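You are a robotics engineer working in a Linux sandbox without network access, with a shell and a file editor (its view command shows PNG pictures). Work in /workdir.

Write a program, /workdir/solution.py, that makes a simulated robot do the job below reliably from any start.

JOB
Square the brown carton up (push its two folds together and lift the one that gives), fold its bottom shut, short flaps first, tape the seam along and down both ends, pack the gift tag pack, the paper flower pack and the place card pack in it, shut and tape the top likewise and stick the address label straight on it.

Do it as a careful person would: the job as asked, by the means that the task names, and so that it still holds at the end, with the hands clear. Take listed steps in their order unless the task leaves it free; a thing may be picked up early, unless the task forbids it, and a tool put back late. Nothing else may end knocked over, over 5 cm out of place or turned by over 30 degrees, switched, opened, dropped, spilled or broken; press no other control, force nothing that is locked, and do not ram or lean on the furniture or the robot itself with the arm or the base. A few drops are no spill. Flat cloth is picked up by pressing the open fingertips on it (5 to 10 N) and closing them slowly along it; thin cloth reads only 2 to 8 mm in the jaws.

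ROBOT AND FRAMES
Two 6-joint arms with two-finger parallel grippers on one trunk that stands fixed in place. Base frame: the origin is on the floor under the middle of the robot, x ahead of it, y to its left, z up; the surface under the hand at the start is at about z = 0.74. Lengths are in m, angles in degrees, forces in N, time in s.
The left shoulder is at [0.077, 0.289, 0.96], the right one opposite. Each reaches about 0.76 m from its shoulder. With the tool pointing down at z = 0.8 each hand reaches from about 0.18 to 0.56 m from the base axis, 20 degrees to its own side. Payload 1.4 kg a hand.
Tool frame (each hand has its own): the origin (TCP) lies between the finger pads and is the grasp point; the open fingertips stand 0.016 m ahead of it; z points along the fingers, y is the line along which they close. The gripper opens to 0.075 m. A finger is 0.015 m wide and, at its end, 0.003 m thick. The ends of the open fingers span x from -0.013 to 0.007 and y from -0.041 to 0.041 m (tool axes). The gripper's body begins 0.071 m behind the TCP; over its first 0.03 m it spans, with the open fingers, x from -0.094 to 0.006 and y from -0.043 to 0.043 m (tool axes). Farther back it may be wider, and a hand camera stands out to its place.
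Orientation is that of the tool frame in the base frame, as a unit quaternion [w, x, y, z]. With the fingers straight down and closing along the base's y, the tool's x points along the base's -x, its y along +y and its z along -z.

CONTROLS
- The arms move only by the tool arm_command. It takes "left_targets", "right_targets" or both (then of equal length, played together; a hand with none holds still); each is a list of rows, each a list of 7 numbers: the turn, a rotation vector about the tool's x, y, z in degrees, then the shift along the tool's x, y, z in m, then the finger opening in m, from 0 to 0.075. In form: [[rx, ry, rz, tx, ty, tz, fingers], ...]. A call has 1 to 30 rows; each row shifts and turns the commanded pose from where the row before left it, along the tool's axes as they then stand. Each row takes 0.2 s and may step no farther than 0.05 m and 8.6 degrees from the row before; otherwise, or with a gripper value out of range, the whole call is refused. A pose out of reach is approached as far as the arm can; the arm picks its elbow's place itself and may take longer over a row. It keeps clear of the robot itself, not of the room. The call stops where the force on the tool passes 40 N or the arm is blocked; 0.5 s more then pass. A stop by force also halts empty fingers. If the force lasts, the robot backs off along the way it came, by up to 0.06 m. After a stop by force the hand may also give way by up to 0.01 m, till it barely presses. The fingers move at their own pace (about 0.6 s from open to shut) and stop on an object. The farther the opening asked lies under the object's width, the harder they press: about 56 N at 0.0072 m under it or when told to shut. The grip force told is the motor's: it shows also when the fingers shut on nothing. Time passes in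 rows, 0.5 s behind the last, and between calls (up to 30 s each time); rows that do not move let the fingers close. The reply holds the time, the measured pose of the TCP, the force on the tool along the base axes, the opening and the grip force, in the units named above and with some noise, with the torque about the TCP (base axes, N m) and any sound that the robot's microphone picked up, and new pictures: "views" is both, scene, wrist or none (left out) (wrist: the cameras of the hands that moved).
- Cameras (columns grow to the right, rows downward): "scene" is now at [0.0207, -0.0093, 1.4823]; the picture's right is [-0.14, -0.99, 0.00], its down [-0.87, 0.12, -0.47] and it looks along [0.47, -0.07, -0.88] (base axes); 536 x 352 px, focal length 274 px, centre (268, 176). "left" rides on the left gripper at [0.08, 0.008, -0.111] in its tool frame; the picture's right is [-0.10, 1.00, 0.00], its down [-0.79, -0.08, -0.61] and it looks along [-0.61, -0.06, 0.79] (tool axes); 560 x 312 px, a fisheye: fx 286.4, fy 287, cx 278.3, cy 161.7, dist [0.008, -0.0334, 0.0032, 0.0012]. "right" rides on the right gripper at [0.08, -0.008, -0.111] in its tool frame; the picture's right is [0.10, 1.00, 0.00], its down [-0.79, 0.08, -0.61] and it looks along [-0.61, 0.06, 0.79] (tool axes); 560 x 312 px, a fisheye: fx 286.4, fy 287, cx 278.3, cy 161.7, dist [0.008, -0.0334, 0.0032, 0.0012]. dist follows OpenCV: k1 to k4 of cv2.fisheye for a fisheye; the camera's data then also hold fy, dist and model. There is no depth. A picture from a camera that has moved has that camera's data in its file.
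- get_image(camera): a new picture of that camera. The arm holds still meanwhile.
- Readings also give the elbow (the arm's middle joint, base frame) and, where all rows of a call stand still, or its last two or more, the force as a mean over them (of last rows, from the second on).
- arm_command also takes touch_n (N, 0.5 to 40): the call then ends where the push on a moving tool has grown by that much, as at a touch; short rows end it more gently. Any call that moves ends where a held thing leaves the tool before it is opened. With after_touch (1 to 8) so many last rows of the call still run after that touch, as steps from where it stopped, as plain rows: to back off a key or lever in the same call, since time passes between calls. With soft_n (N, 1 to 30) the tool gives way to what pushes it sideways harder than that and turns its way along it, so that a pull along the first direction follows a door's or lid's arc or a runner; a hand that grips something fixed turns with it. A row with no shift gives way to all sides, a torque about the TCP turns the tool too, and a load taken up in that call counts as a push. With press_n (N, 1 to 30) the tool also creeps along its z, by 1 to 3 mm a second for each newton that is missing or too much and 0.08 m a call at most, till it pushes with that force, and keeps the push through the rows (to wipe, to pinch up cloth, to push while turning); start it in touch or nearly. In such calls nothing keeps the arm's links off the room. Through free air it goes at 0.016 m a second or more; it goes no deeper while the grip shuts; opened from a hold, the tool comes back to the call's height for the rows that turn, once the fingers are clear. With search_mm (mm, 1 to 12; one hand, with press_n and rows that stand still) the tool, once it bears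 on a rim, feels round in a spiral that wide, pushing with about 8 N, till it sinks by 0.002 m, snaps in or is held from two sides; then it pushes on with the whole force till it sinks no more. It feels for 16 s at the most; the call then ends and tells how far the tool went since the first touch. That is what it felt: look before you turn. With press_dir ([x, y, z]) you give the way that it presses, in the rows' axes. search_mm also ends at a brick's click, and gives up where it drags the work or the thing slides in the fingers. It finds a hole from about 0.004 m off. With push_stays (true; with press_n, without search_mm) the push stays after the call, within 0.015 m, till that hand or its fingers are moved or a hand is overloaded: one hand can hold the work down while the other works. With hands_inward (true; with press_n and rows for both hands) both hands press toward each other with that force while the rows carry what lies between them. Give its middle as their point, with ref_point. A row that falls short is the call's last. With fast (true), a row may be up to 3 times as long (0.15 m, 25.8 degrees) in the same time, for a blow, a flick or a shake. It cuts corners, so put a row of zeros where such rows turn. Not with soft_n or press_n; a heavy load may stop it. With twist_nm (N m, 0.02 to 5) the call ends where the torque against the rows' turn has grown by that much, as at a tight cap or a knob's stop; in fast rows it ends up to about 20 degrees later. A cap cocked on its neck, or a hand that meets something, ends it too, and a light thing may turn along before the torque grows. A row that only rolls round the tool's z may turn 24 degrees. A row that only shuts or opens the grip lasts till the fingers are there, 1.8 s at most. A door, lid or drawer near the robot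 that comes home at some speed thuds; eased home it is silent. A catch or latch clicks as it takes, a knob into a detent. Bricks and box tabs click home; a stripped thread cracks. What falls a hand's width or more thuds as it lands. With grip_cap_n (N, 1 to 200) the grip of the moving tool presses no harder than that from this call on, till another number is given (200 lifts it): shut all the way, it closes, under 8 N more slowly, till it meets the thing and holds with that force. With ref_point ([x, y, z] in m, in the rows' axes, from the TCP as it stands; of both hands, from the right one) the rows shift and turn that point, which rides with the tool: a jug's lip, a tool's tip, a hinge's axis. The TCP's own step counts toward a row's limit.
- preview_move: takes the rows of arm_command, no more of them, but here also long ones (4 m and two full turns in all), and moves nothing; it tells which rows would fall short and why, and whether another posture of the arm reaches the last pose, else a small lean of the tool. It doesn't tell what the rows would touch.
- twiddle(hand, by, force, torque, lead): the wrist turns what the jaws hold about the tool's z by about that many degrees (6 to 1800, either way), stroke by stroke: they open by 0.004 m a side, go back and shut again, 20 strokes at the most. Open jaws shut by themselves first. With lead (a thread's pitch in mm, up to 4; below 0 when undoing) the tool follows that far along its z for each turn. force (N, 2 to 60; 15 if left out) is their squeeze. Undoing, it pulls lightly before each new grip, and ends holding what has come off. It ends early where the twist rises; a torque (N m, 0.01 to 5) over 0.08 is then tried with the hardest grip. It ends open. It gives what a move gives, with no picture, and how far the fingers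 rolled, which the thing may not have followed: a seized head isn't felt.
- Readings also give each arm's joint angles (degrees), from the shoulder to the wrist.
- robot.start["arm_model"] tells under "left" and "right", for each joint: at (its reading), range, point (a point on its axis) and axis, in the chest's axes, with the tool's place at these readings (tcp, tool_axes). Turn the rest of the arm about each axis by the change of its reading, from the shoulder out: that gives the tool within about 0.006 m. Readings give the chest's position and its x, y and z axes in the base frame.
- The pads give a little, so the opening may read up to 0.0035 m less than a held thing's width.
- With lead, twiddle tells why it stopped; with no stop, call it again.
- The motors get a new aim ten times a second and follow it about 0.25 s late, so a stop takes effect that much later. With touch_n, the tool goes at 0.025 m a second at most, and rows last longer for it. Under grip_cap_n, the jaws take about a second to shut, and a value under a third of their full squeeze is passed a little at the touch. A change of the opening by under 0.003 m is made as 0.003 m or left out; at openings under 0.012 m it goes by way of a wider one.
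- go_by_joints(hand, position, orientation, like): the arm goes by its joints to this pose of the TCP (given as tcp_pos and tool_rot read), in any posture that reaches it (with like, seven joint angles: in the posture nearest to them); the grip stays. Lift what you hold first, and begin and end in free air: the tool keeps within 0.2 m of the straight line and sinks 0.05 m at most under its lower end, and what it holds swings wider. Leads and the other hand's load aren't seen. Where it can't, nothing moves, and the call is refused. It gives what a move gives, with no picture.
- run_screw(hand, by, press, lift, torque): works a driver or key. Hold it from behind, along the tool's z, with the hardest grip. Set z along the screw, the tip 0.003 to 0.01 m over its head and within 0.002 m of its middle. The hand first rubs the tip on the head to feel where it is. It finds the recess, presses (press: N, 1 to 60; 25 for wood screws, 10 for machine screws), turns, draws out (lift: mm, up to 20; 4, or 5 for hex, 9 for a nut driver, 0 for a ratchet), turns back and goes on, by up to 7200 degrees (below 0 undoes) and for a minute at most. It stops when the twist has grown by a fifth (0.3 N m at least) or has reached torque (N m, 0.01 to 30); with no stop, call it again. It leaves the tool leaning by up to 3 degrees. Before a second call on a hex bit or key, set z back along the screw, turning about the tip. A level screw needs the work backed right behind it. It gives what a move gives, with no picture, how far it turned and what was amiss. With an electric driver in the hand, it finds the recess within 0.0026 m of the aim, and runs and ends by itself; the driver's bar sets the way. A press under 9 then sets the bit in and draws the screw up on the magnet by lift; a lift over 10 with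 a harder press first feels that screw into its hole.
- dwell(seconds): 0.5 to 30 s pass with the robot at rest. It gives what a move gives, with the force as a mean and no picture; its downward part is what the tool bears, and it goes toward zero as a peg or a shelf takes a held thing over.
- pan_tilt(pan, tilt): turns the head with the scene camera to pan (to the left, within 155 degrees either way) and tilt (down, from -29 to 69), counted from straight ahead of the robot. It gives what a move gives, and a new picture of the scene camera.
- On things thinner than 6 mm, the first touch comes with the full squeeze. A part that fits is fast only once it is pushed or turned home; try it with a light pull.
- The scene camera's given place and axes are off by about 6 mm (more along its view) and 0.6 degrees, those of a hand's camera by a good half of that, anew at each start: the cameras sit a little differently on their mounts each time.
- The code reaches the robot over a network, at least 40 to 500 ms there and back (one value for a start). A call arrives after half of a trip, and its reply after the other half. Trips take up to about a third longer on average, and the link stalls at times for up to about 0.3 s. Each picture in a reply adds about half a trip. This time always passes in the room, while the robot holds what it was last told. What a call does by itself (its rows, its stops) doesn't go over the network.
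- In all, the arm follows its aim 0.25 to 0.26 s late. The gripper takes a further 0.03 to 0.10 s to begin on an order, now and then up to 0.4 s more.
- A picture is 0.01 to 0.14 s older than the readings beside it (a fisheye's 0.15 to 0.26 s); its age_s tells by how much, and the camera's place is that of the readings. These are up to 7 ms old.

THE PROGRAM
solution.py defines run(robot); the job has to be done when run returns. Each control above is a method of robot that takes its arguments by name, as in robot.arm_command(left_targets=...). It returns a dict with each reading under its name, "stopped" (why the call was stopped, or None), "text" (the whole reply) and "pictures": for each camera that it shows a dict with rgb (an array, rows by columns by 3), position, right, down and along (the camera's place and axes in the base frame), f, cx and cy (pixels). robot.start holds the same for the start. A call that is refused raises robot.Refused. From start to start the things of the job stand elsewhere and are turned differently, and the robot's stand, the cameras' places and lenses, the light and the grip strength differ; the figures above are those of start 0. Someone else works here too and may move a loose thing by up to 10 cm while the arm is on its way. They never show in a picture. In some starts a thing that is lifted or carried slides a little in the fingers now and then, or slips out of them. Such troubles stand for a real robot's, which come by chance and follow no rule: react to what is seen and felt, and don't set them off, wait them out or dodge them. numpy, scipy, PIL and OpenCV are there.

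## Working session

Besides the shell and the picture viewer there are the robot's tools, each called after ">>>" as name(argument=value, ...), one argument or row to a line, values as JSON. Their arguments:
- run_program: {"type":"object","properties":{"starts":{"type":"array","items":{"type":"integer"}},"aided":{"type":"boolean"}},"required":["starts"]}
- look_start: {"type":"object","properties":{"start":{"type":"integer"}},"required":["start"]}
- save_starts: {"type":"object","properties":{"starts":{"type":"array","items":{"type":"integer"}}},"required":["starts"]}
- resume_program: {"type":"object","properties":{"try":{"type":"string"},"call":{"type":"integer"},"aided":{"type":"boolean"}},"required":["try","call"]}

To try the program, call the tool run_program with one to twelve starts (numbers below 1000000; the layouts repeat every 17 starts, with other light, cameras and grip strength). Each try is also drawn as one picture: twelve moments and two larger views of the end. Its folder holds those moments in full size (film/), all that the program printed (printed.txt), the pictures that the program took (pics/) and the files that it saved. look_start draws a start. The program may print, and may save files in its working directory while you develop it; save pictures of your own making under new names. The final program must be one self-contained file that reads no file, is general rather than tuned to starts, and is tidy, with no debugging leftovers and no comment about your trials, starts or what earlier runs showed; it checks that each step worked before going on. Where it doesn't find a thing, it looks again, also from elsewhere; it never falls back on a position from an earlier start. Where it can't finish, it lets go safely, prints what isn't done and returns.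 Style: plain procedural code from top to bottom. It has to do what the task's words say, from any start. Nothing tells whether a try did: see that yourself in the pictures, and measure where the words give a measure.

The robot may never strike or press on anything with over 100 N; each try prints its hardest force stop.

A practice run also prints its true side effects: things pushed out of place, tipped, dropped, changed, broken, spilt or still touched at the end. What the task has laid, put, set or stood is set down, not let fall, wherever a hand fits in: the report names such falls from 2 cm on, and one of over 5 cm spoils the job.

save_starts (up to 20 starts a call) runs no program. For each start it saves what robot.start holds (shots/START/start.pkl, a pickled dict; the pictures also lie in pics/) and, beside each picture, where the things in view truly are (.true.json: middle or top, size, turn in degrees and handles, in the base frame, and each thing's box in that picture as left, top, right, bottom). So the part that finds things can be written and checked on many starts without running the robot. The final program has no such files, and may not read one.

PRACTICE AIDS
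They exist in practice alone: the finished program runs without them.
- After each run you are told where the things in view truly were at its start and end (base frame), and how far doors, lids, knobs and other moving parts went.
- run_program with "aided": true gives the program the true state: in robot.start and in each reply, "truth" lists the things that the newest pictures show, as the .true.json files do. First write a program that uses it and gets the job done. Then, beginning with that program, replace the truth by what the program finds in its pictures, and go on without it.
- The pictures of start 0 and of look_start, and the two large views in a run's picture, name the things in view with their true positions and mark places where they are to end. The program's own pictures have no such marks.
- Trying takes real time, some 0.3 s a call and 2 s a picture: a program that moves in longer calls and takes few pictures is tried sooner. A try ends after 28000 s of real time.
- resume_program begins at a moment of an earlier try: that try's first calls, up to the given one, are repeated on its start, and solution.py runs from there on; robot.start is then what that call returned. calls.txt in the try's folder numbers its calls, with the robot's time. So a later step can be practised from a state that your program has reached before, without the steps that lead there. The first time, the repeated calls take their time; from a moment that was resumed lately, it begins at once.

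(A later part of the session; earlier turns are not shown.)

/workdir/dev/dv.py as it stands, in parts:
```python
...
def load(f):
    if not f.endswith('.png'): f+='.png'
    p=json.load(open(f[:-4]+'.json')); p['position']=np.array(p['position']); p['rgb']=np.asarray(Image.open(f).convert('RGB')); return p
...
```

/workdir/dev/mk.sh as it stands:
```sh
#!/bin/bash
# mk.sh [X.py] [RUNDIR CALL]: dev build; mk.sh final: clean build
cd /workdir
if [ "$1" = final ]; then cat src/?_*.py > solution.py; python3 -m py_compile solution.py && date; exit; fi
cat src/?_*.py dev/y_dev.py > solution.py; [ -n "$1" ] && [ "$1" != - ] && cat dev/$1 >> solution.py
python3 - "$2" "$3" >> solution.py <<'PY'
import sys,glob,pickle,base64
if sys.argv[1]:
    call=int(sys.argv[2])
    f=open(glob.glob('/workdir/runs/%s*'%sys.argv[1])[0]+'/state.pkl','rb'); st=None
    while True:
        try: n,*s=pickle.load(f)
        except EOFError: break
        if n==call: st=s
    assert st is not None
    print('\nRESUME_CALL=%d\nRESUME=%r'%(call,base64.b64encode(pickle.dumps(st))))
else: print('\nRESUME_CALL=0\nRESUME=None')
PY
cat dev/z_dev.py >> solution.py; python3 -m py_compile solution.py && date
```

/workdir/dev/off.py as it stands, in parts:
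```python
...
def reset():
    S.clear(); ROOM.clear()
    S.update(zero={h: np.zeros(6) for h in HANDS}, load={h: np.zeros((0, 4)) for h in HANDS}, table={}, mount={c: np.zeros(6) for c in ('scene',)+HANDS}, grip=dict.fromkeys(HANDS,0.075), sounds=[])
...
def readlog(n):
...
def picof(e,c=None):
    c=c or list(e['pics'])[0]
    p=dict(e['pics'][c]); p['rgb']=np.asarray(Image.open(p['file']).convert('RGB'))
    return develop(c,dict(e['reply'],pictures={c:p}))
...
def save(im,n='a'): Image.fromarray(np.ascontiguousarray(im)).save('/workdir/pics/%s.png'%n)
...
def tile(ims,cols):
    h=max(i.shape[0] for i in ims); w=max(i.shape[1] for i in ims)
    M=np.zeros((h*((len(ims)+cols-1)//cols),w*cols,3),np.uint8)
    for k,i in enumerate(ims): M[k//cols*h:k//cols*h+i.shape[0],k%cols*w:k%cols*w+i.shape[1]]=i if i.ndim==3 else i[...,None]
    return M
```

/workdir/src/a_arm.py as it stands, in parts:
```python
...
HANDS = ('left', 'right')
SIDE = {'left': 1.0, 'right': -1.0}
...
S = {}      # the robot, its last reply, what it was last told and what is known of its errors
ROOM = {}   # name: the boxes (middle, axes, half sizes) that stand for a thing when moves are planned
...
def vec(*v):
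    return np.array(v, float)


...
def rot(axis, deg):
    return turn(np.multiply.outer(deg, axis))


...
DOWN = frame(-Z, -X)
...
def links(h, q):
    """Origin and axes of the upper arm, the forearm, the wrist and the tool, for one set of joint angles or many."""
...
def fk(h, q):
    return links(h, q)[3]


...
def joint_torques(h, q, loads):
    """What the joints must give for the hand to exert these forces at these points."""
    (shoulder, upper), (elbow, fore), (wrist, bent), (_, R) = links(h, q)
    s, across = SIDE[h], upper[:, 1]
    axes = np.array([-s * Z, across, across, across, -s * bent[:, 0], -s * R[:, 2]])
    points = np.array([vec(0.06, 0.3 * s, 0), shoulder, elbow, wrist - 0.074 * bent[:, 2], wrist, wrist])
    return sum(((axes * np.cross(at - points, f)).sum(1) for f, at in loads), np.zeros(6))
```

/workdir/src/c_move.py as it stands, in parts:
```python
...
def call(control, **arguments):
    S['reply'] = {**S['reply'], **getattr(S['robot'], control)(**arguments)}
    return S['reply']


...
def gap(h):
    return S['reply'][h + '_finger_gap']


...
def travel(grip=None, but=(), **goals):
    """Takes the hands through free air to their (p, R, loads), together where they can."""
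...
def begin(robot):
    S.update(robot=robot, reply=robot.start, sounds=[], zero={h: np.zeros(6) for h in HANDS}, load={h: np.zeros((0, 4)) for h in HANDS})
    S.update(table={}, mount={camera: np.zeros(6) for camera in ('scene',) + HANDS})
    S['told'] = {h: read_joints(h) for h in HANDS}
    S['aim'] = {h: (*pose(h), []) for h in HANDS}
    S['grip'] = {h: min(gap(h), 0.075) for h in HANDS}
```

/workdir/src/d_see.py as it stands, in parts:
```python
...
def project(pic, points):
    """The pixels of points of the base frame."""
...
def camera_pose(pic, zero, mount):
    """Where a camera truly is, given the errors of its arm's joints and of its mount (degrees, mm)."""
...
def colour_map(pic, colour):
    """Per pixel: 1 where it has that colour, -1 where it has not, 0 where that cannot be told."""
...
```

View /workdir/pics/a.png

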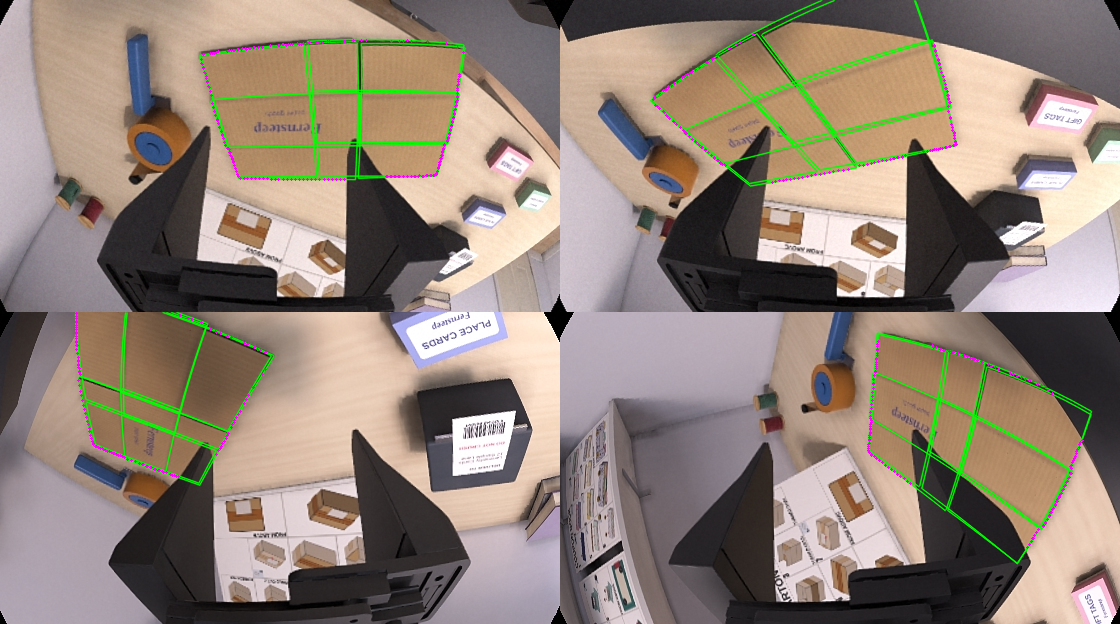

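```bash
cd /workdir; cat > /tmp/c2.py <<'E'
exec(open('/workdir/dev/off.py').read())
D=pickle.load(open('/tmp/cal.pkl','rb'))
def gtorque(h,q):
    (sh,up),(el,fo),(wr,be),(p,R)=links(h,q)
    t=joint_torques(h,q,[(Z*9.81*0.9,p+R@vec(-0.04,0,-0.11))])
    t4=joint_torques(h,q,[(Z*9.81*0.4,wr)]); t4[4:]=0
    t3=joint_torques(h,q,[(Z*9.81*1.4,el+fo@vec(-0.05,0,0.13))]); t3[3:]=0
    t2=joint_torques(h,q,[(Z*9.81*1.4,sh+up@vec(0,0,0.13))]); t2[2:]=0
    return t+t4+t3+t2
for run in ('061_start0','061_start3','061_start9','061_start13'):
  for h in HANDS:
    E=[d for d in D if d['run']==run and d['pic']['camera']==h and d['share']>0.45]
    if not E: continue
    for d in E: d['tau']=gtorque(h,d['pic']['joints'][h])
    def res(x,mode):
        out=[]
        for d in E:
            z=x[:6]+0
            if mode>=1: z=z-x[12:18]*d['tau']/vec(1,8,5,1,1,0.3)
            if mode>=2: z=z-x[18:24]*np.tanh(d['tau']/0.05)
            pic=dict(d['pic']); pic.update(camera_pose(pic,{h:z},x[6:12]))
            out.append(((project(pic,d['pts'])-d['px'])*d['nrm']).sum(1))
        return out
    for mode in (0,1,2):
        sp=np.r_[[3]*6,[0.3]*3,[2.5]*3,[1]*6,[0.5]*6]
        f=lambda x: np.r_[np.concatenate(res(x,mode))*0.3,x/sp]
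        r=least_squares(f,np.zeros(24),loss='soft_l1',x_scale=sp)
        rr=res(r.x,mode)
        print(run[4:],h[0],len(E),mode,'rms %.2f'%np.sqrt(np.mean(np.concatenate(rr)**2)),r.x[:6].round(1),r.x[6:12].round(1),r.x[12:18].round(1) if mode else '',r.x[18:].round(1) if mode>1 else '')
print([ (d['run'][9:],d['x'].round(1)) for d in D if d['pic']['camera']=='scene'][::3])
print(E[0]['tau'])
E
time python3 /tmp/c2.py
```

```text
start0 r 2 0 rms 0.74 [-0.5  1.9  0.2  1.9 -1.1  0.8] [-0.2 -0.1  0.  -5.9 13.1  5.3]  
start0 r 2 1 rms 0.74 [-0.5  2.5  0.2  1.6 -1.   0.9] [-0.4 -0.1  0.  -4.3 13.2  4.3] [-0.  -0.5  0.   0.2 -0.   0.1] 
start0 r 2 2 rms 0.73 [-0.5  2.5  0.2  1.5 -0.9  0.9] [-0.4 -0.1  0.  -4.3 13.   4.3] [ 0.  -0.5  0.   0.2 -0.   0.1] [-0.   0.1  0.   0.  -0.   0.2]
start3 l 13 0 rms 1.08 [ 0.   0.1  0.4 -1.5 -1.4  4.2] [-0.7  0.1  0.1 -1.5  1.  -2.4]  
start3 l 13 1 rms 0.86 [-0.1 -2.4  2.  -2.1 -1.5  4.2] [-0.2  0.   0.1 -1.2  0.5  1.4] [-0.   1.  -0.3  0.4  1.9 -0.7] 
start3 l 13 2 rms 0.85 [-0.1 -2.5  2.2 -2.1 -1.6  4.2] [-0.2  0.1  0.1 -1.1  0.5  1.9] [ 0.   1.  -0.4  0.4  1.4 -0.2] [-0.  -0.1  0.  -0.   0.1 -0.2]
start3 r 13 0 rms 1.22 [ 0.4  0.4 -0.1  0.9  0.2 -1.7] [-0.1  0.1  0.2 -4.4  1.5 -0.5]  
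start3 r 13 1 rms 1.17 [ 0.5 -0.2  1.5  0.9  0.2 -1.6] [-0.   0.1  0.2 -4.4  0.8  0.5] [ 0.   0.3 -1.4  1.   0.1  0.6] 
start3 r 13 2 rms 0.97 [ 0.2  0.3 -0.3  1.8 -0.1 -2. ] [-0.3 -0.2 -0.1 -3.2 -2.9  3.7] [ 0.  -0.3 -0.7 -1.8  0.   0.2] [-0.   0.  -0.   0.8  0.3  0.4]
start9 l 7 0 rms 1.40 [-0.5 -0.2  1.7  0.   0.2  6.4] [-0.4  0.  -0.1  0.5  2.2 -3.8]  
start9 l 7 1 rms 1.09 [-0.2  1.  -1.8  1.   0.4  6.4] [-0.9 -0.1 -0.2  2.4  0.5 -3.6] [-0.  -0.3  1.6  0.6  1.5 -0.2] 
start9 l 7 2 rms 1.07 [-0.2  1.  -1.3  1.2  0.4  6.4] [-0.9 -0.  -0.1  2.6  0.9 -3.7] [-0.  -0.3  0.9  0.9  0.6 -0.2] [-0.   0.  -0.   0.   0.2 -0.4]
start9 r 13 0 rms 1.50 [ 0.2 -0.8  0.  -0.6  1.2  2.9] [ 0.4 -0.1  0.1 -2.2  1.2 -3.3]  
start9 r 13 1 rms 0.98 [ 0.5 -1.6  2.2 -2.1  1.2  3. ] [ 0.2 -0.1  0.1 -3.3  1.9 -3.9] [ 0.   0.8 -0.8  0.2 -2.  -0.9] 
start9 r 13 2 rms 0.91 [ 0.4 -1.5  1.9 -2.2  1.2  3. ] [ 0.1 -0.1  0.  -2.8  2.4 -4. ] [-0.   0.8 -0.4 -0.  -3.1 -0.2] [ 0.  -0.   0.   0.   0.3 -0.4]
start13 l 13 0 rms 1.10 [-1.   0.6 -0.3  1.8 -0.3  0.1] [ 0.1  0.1  0.1 -1.8  0.1 -0.4]  
start13 l 13 1 rms 0.99 [-1.   0.7  0.7  1.8 -0.3  0.1] [-0.1  0.1  0.1 -1.8 -2.2  1.1] [-0.  -0.2 -1.1  0.8  0.6 -0.7] 
start13 l 13 2 rms 0.98 [-1.   0.5  1.   1.7 -0.3  0. ] [-0.   0.   0.1 -1.6 -1.9  1.4] [-0.  -0.2 -1.3  0.8  0.1 -0.1] [ 0.   0.   0.   0.   0.1 -0.3]
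start13 r 13 0 rms 1.08 [-0.2  0.   0.3 -1.6 -1.6 -2.1] [-0.3 -0.2 -0.3  2.1 -0.6 -3. ]  
start13 r 13 1 rms 0.91 [-0.1 -1.2  1.7 -1.6 -1.5 -2.1] [-0.1 -0.2 -0.3  1.4 -1.3 -1.5] [ 0.   0.5 -0.9  0.2  0.6  0.4] 
start13 r 13 2 rms 0.90 [-0.2 -1.2  1.7 -1.7 -1.6 -2.1] [-0.1 -0.2 -0.3  1.1 -1.  -1.5] [-0.   0.5 -0.8  0.   0.6  0.2] [ 0.  -0.   0.   0.1 -0.   0.4]
[('0', array([ 0.1, -0.4,  0. ,  1.7,  0.8, -1. ])), ('3', array([-0.2,  0.5, -0.1, -1.2, -1.9, -0.6])), ('9', array([-0.8,  0.5,  0.1, -1.8, -1.7, -3.2])), ('13', array([ 0. , -0. , -0. ,  0.1,  0.1, -0. ]))]
[ 0.     -9.4542 -5.2549 -0.2401 -0.1518  0.007 ]
real	0m10.058s
user	0m19.104s
sys	0m0.076s
```

```bash
cd /workdir; cat > /tmp/c3.py <<'E'
exec(open('/workdir/dev/off.py').read())
exec(open('/tmp/c2.py').read().split("for run in")[0].split('\n',1)[1])
G=[]
for run in ('061_start0','061_start3','061_start9','061_start13'):
  for h in HANDS:
    E=[d for d in D if d['run']==run and d['pic']['camera']==h and d['share']>0.45]
    if len(E)>5: G.append((run,h,E))
    for d in E: d['tau']=gtorque(h,d['pic']['joints'][h])
def res(E,h,x,g):
    out=[]
    for d in E:
        z=x[:6]-g[:6]*d['tau']/vec(1,8,5,1,1,0.3)-g[6:12]*np.tanh(d['tau']/0.05)
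        pic=dict(d['pic']); pic.update(camera_pose(pic,{h:z},x[6:12]))
        W=rot(Z,d['yaw']); loc=(d['pts']-d['c'])@W
        pts=d['pts']+(loc/vec(0.185,0.1225,1)*vec(g[12],g[13],0)/1000+vec(0,0,g[14]/1000))@W.T
        out.append(((project(pic,pts)-d['px'])*d['nrm']).sum(1)-g[15])
    return np.concatenate(out)
from scipy.sparse import lil_matrix
for name,gs in (('none',[1e-3]*12+[1e-3]*4),('shape',[1e-3]*12+[2,2,2,1]),('grav',[2]*6+[1e-3]*6+[2,2,2,1]),('grav+play',[2]*6+[1]*6+[2,2,2,1])):
    sp=np.r_[np.tile(np.r_[[0.7]*3,[2]*2,3,[0.25]*3,[2]*3],len(G)),gs]
    def f(x): return np.concatenate([res(E,h,x[12*k:12*k+12],x[-16:])*0.3 for k,(_,h,E) in enumerate(G)]+[x/sp])
    n=[len(res(E,h,np.zeros(12),np.zeros(16))) for _,h,E in G]
    M=lil_matrix((sum(n)+len(sp),len(sp)),dtype=int); o=0
    for k,m in enumerate(n): M[o:o+m,12*k:12*k+12]=1; M[o:o+m,-16:]=1; o+=m
    for k in range(len(sp)): M[o+k,k]=1
    from scipy.optimize._numdiff import approx_derivative, group_columns
    gr=group_columns(M)
    x=np.zeros(len(sp))
    for it in range(8):
        r=f(x); J=approx_derivative(f,x,sparsity=(M,gr),method='2-point',abs_step=1e-4).toarray()
        w=np.ones(len(r)); 
        if it>1: w[:o]=1/(1+(r[:o]/0.3)**2)
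        x=x-np.linalg.solve(J.T@(J*w[:,None]),J.T@(w*r))
    r=f(x)[:o]/0.3
    print(name,'rms %.3f med %.3f'%(r.std(),np.median(abs(r))),x[-16:].round(2))
    if name!='none':
      for k,(run,h,E) in enumerate(G): print('   ',run[4:],h[0],x[12*k:12*k+6].round(1),x[12*k+6:12*k+12].round(1))
print(np.mean([d['rms'] for _,_,E in G for d in E]))
E
time python3 /tmp/c3.py
```

```text
none rms 1.273 med 0.756 [ 0.  0. -0.  0.  0. -0.  0. -0.  0.  0.  0. -0.  0. -0. -0.  0.]
shape rms 1.199 med 0.750 [ 0.    0.   -0.    0.    0.   -0.    0.    0.    0.    0.    0.   -0.    2.67  1.88 -2.07  1.01]
    start3 l [ 0.  -0.1  0.8 -1.6 -1.3  4.2] [-0.4  0.   0.  -0.6  1.6 -1.9]
    start3 r [ 0.3  0.5  0.   0.7  0.1 -1.6] [ 0.1  0.   0.1 -2.9  0.7 -0.7]
    start9 l [-0.7  0.2  1.1  0.5  0.2  6.3] [-0.3 -0.1 -0.1  0.8  2.3 -3.1]
    start9 r [ 0.3 -0.5  0.2 -1.   1.2  3. ] [ 0.3 -0.1  0.1 -2.3  0.7 -4.2]
    start13 l [-1.   0.7  0.   1.5 -0.3  0. ] [ 0.1  0.   0.  -0.9  0.5 -1.6]
    start13 r [-0.2  0.4  0.6 -2.1 -1.5 -2.1] [-0.1 -0.2 -0.2  1.7  0.5 -3.8]
grav rms 1.157 med 0.728 [ 0.    0.39  0.06  0.28  0.64 -1.39  0.   -0.    0.    0.    0.   -0.    2.49  1.79 -3.2   1.1 ]
    start3 l [ 0.  -0.7  1.  -1.9 -1.3  4.1] [-0.4  0.  -0.  -0.5  0.6 -0.3]
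    start3 r [ 0.4  0.2  0.   0.7  0.2 -1.6] [ 0.1  0.   0.2 -3.   0.2  1.1]
    start9 l [-0.7 -0.1  0.8  0.5  0.   6.1] [-0.3 -0.  -0.1  0.5  2.4 -2.1]
    start9 r [ 0.3 -0.9  0.3 -1.   1.2  3. ] [ 0.4 -0.1  0.1 -2.1  0.1 -2.7]
    start13 l [-1.  -0.1  0.3  1.3 -0.3  0.1] [ 0.1 -0.   0.  -0.7 -0.8  0.4]
    start13 r [-0.2 -0.4  0.7 -2.  -1.6 -2.2] [-0.1 -0.2 -0.2  1.  -0.6 -1.8]
grav+play rms 1.112 med 0.711 [ 0.    0.44 -0.73  0.24 -0.25 -0.14  0.   -0.63  1.47  0.18  0.21 -0.27  2.41  1.56 -2.41  1.  ]
    start3 l [-0.1 -0.4  0.7 -2.2 -1.4  4.1] [-0.3  0.   0.  -0.4  1.7 -0.3]
    start3 r [ 0.5  0.4 -0.6  0.8  0.2 -1.5] [ 0.1 -0.1  0.1 -2.9  0.4  1.8]
    start9 l [-0.8  0.   0.7  0.2 -0.1  6.2] [-0.2  0.  -0.1  0.3  2.7 -2. ]
    start9 r [ 0.3 -0.5 -0.5 -0.9  1.2  3. ] [ 0.4 -0.1  0.  -2.1  0.6 -2. ]
    start13 l [-1.   0.1  0.1  0.9 -0.3  0. ] [ 0.2 -0.  -0.  -0.5 -0.3  0.6]
    start13 r [-0.1  0.   0.2 -2.1 -1.6 -2.2] [-0.1 -0.2 -0.2  0.5  0.  -1.5]
0.3578651602174973
real	0m15.409s
user	0m18.826s
sys	0m0.128s
```

```bash
cd /workdir; cat > /tmp/c4.py <<'E'
exec(open('/workdir/dev/off.py').read())
D=pickle.load(open('/tmp/cal.pkl','rb'))
ims=[]
for run in ('061_start0','061_start3','061_start9','061_start13'):
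  print(run,[ (d['pic']['camera'][0],round(d['share'],2)) for d in D if d['run']==run])
  reset(); L=readlog(run)
  for h in HANDS:
    P=[picof(e) for e in L if h in e['pics']]
    if len(P)<2: continue
    top=np.max([p['light'] for p in P],0)
    pic=P[0]; p,R=fk(h,pic['joints'][h])
    tips=project(pic,p+np.array([(0.006,s*0.0385,0.016) for s in (-1,1)])@R.T)
    out=[]
    for u,v in tips.round().astype(int):
        w=top[v-22:v+23,u-22:u+23]<-0.9
        ys,xs=np.nonzero(w); y0=ys.min(); out.append((xs[ys<=y0+1].mean()+u-22,y0+v-22))
        ims.append(cv2.resize(np.clip((top[v-22:v+23,u-22:u+23]+2.5)*90,0,255).astype(np.uint8),None,fx=3,fy=3,interpolation=0))
    print(h,tips.round(1).tolist(),(np.array(out)-tips).round(1).tolist(),[round(pic[k],1) for k in ('f','cx','cy')], gap(h) if 0 else '')
save(tile(ims,7))
E
time python3 /tmp/c4.py; tail -3 runs/061_start9*/printed.txt
```

```text
061_start0 [('s', np.float64(0.8)), ('r', np.float64(0.41)), ('r', np.float64(0.57)), ('r', np.float64(0.35)), ('r', np.float64(0.46))]
right [[204.1, 121.4], [351.7, 134.0]] [[-10.1, -6.4], [0.3, -5.0]] [286.4, 278.3, 161.7] 
061_start3 [('s', np.float64(0.91)), ('r', np.float64(0.71)), ('r', np.float64(0.57)), ('r', np.float64(0.65)), ('r', np.float64(0.62)), ('r', np.float64(0.62)), ('r', np.float64(0.65)), ('r', np.float64(0.61)), ('r', np.float64(0.63)), ('r', np.float64(0.69)), ('r', np.float64(0.61)), ('r', np.float64(0.66)), ('r', np.float64(0.66)), ('r', np.float64(0.64)), ('s', np.float64(0.88)), ('l', np.float64(0.62)), ('l', np.float64(0.61)), ('l', np.float64(0.64)), ('l', np.float64(0.67)), ('l', np.float64(0.54)), ('l', np.float64(0.58)), ('l', np.float64(0.61)), ('l', np.float64(0.61)), ('l', np.float64(0.71)), ('l', np.float64(0.73)), ('l', np.float64(0.77)), ('l',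 np.float64(0.71)), ('l', np.float64(0.64)), ('s', np.float64(0.92))]
left [[204.5, 133.4], [350.1, 121.3]] [[0.9, -2.4], [5.1, -3.3]] [286.4, 278.3, 161.7] 
right [[204.6, 121.7], [352.0, 134.0]] [[1.8, 4.3], [2.1, 6.0]] [286.4, 278.3, 161.7] 
061_start9 [('s', np.float64(0.75)), ('r', np.float64(0.63)), ('r', np.float64(0.72)), ('r', np.float64(0.63)), ('r', np.float64(0.82)), ('r', np.float64(0.72)), ('r', np.float64(0.82)), ('r', np.float64(0.85)), ('r', np.float64(0.82)), ('r', np.float64(0.67)), ('r', np.float64(0.71)), ('r', np.float64(0.62)), ('r', np.float64(0.64)), ('r', np.float64(0.53)), ('s', np.float64(0.7)), ('l', np.float64(0.56)), ('l', np.float64(0.55)), ('l', np.float64(0.51)), ('l', np.float64(0.32)), ('l', np.float64(0.34)), ('l', np.float64(0.31)), ('l', np.float64(0.3)), ('l', np.float64(0.29)), ('l', np.float64(0.41)), ('l', np.float64(0.53)), ('l', np.float64(0.52)), ('l', np.float64(0.47)), ('l', np.float64(0.53)), ('s', np.float64(0.68))]
right 43
left 11Traceback (most recent call last):
  File "/tmp/c4.py", line 16, in <module>
    ys,xs=np.nonzero(w); y0=ys.min(); out.append((xs[ys<=y0+1].mean()+u-22,y0+v-22))
                            ~~~~~~^^
    return umr_minimum(a, axis, None, out, keepdims, initial, where)
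ValueError: zero-size array to reduction operation minimum which has no identity

real	0m0.908s
user	0m1.039s
sys	0m0.056s
```

View /workdir/pics/a.png

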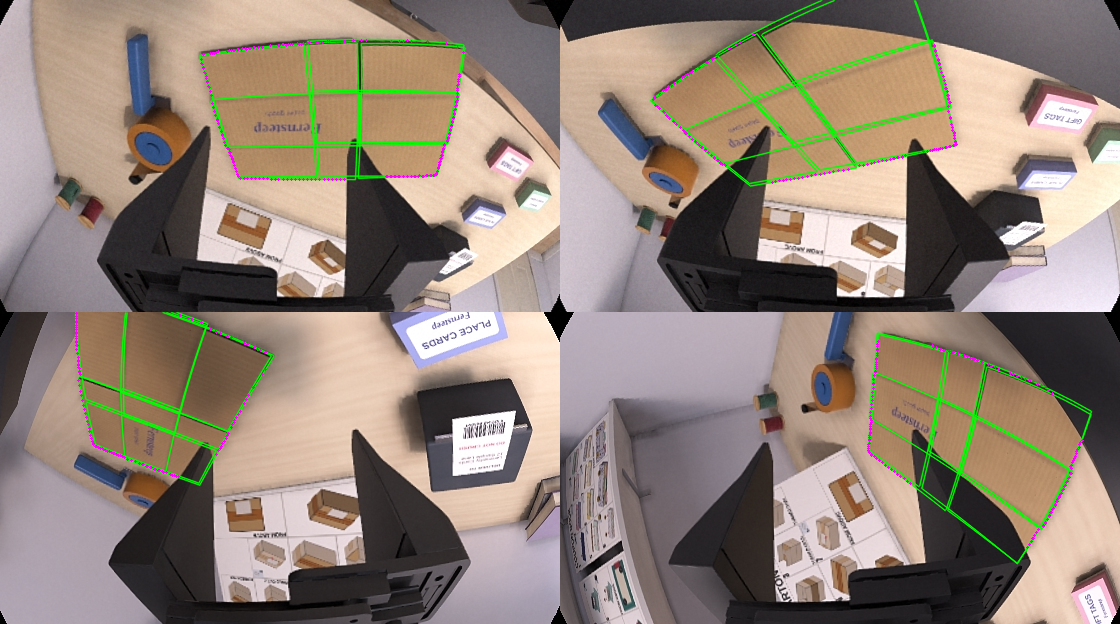

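```bash
cd /workdir; cat > /tmp/c4.py <<'E'
exec(open('/workdir/dev/off.py').read())
ims=[]
for run,h,k in (('061_start0','right',2),('061_start9','left',5)):
    reset(); L=readlog(run)
    P=[picof(e) for e in L if h in e['pics']]
    p=P[k]; print(S['table'])
    ims+=[p['rgb'],((colour_map(p,'brown')+1)*127).astype(np.uint8)]
save(tile(ims,2))
E
python3 /tmp/c4.py
```

```text
{'right': array([0.3599, 0.0382, 5.0504], dtype=float32)}
{'left': array([0.4188, 0.0218, 4.8705], dtype=float32)}
```

View /workdir/pics/a.png

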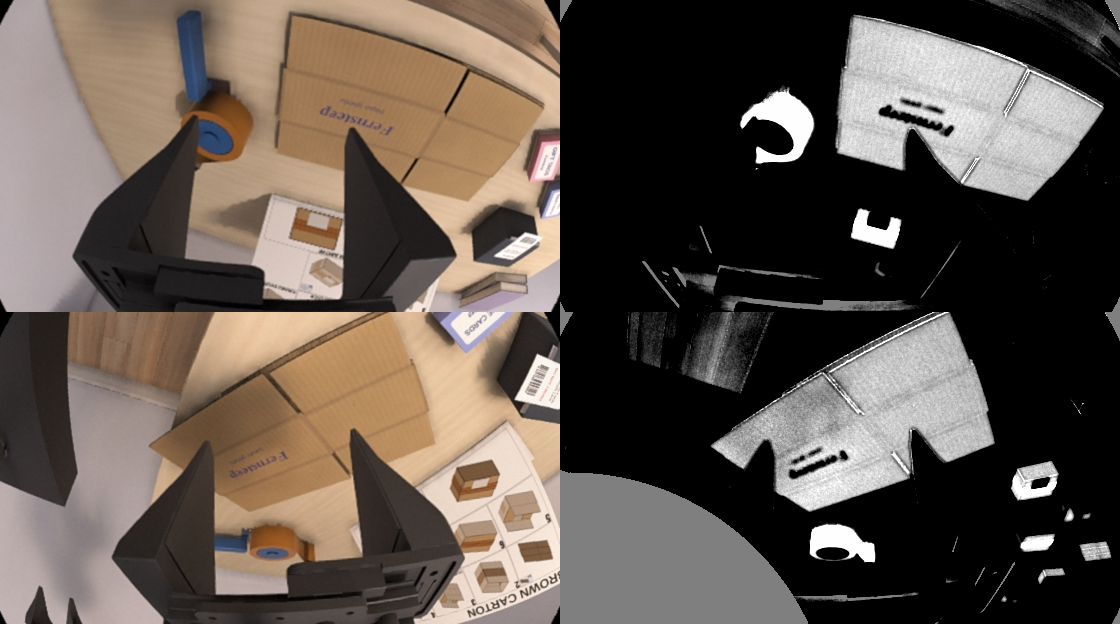

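```bash
cd /workdir; cat > dev/c2.py <<'E'


def run(robot):
    begin(robot)
    AWAY = {h: (vec(0.15, SIDE[h] * 0.56, 1.0), rot(Z, SIDE[h] * 70) @ DOWN, []) for h in HANDS}
    ROOM['all'] = [(vec(0.45, 0, 0.74), np.eye(3), vec(0.3, 0.7, 0.08))]
    ROOM['wall'] = [(vec(0.45, -0.9, 1), np.eye(3), vec(1, 0.15, 1))]
    travel(**AWAY)
    call('pan_tilt', pan=-15, tilt=60)
E
dev/mk.sh c2.py; cat dev/lay.py; cat dev/v.py
```

```text
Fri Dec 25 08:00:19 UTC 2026
exec(open('/workdir/dev/geo.py').read())
def things(s):
    T={}
    for f in glob.glob('/workdir/shots/%d/pics/*.true.json'%s):
        for t in json.load(open(f))['things']: T[t['name']]=t
    for d in glob.glob('/workdir/runs/021_start%d'%s):
        for t in readlog(d)[-1][4]['truth']: T[t['name']]=t
    if 'brown carton' not in T:
        t=T['brown carton inside']; T['brown carton']=dict(centre=list(np.array(t['top'])+rot(Z,t['yaw'])@vec(0,0.04,-0.076)),yaw=t['yaw'])
    return T
def scene(s,withgun=True):
    P={}
    for n,t in things(s).items():
        if 'pack' in n or 'feeder' in n or 'leaflet' in n: P.update(obox('o:'+n[:6],t['centre'],t['size'],t['yaw']))
        if 'gun' in n and withgun: G=rot(Z,t['yaw']); P.update(gun(np.array(t['centre'])+G@vec(0.141,-0.05,0),G))
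    return P
if __name__=='__main__':
  ims=[]
  for s in range(17):
    T=things(s); im=np.full((190,300,3),255,np.uint8); k=250
    def px(p): return (int((0.38-p[1])*k),int((0.9-p[0])*k))
    def poly(v,c): cv2.fillConvexPoly(im,cv2.convexHull(np.array([px(p) for p in v])),c)
    for y in np.arange(-0.8,0.4,0.1): cv2.line(im,px((0.2,y)),px((0.9,y)),(225,225,225) if abs(y)>0.01 else (150,150,150))
    for x in np.arange(0.2,0.9,0.1): cv2.line(im,px((x,-0.8)),px((x,0.4)),(225,225,225) if abs(x-0.4)>0.01 else (150,150,150))
    c=T['brown carton']; R=rot(Z,c['yaw']); poly(boxpts((-0.11,-0.121,0),(0.26,0.121,0))@R.T+c['centre'],(210,170,110))
    for n,v in scene(s).items(): poly(v,(90,120,230) if n[0]=='g' else (60,60,60) if 'label' in n else (200,200,200) if 'carton' in n else (220,80,120))
    cv2.putText(im,str(s),(2,14),0,0.5,(0,0,0)); ims.append(im)
  ims+= [np.zeros_like(im)]*3
  save(np.vstack([np.hstack(ims[i*5:i*5+5]) for i in range(4)]))
#!/usr/bin/env python3
"""v.py run cols scale sel... ; run = number or 'last'; sel = index into the sorted pictures (after the start's), a:b range, f<k> film; optional @x0,y0,x1,y1"""
import sys, os, glob
from PIL import Image, ImageDraw
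run, cols, sc = sys.argv[1], int(sys.argv[2]), float(sys.argv[3])
d = sorted(glob.glob('/workdir/runs/*'))[-1] if run=='last' else glob.glob('/workdir/runs/%03d_*'%int(run))[0]
allp=[f for f in sorted(glob.glob(d+'/pics/*.png')) if not os.path.basename(f).startswith('000_')]
film=sorted(glob.glob(d+'/film/*.png'))
ims=[]
if os.path.exists('/workdir/pics/a.png'): os.remove('/workdir/pics/a.png')
for s in sys.argv[4:]:
    crop=None
    if '@' in s:
        s,c=s.split('@'); crop=[int(v) for v in c.split(',')]
    src=allp
    if s[0]=='f': src=film; s=s[1:]
    elif s[0] in 'slr':
        src=[f for f in allp if {'s':'scene','l':'left','r':'right'}[s[0]] in os.path.basename(f)]; s=s[1:]
    elif s[0]=='u':
        src=sorted(f for f in glob.glob(d+'/*.png')+glob.glob(d+'/*.jpg') if not f.endswith('film.png')); s=s[1:]
    fs = src[slice(*[int(v) if v else None for v in s.split(':')])] if ':' in s else [src[int(s)]]
    for f in fs:
        im=Image.open(f).convert('RGB')
        if crop: im=im.crop(crop)
        im=im.resize((int(im.width*sc),int(im.height*sc)),Image.LANCZOS)
        n=os.path.basename(f)[:-4]
        dr=ImageDraw.Draw(im); dr.rectangle([0,0,6*len(n)+4,12],fill=(0,0,0)); dr.text((2,0),n,fill=(255,255,0))
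        ims.append(im)
w=max(i.width for i in ims); h=max(i.height for i in ims)
rows=(len(ims)+cols-1)//cols
M=Image.new('RGB',(w*min(cols,len(ims)),h*rows))
for k,im in enumerate(ims): M.paste(im,((k%cols)*w,(k//cols)*h))
M.save('/workdir/pics/a.png'); print(d,len(allp),M.size)
```

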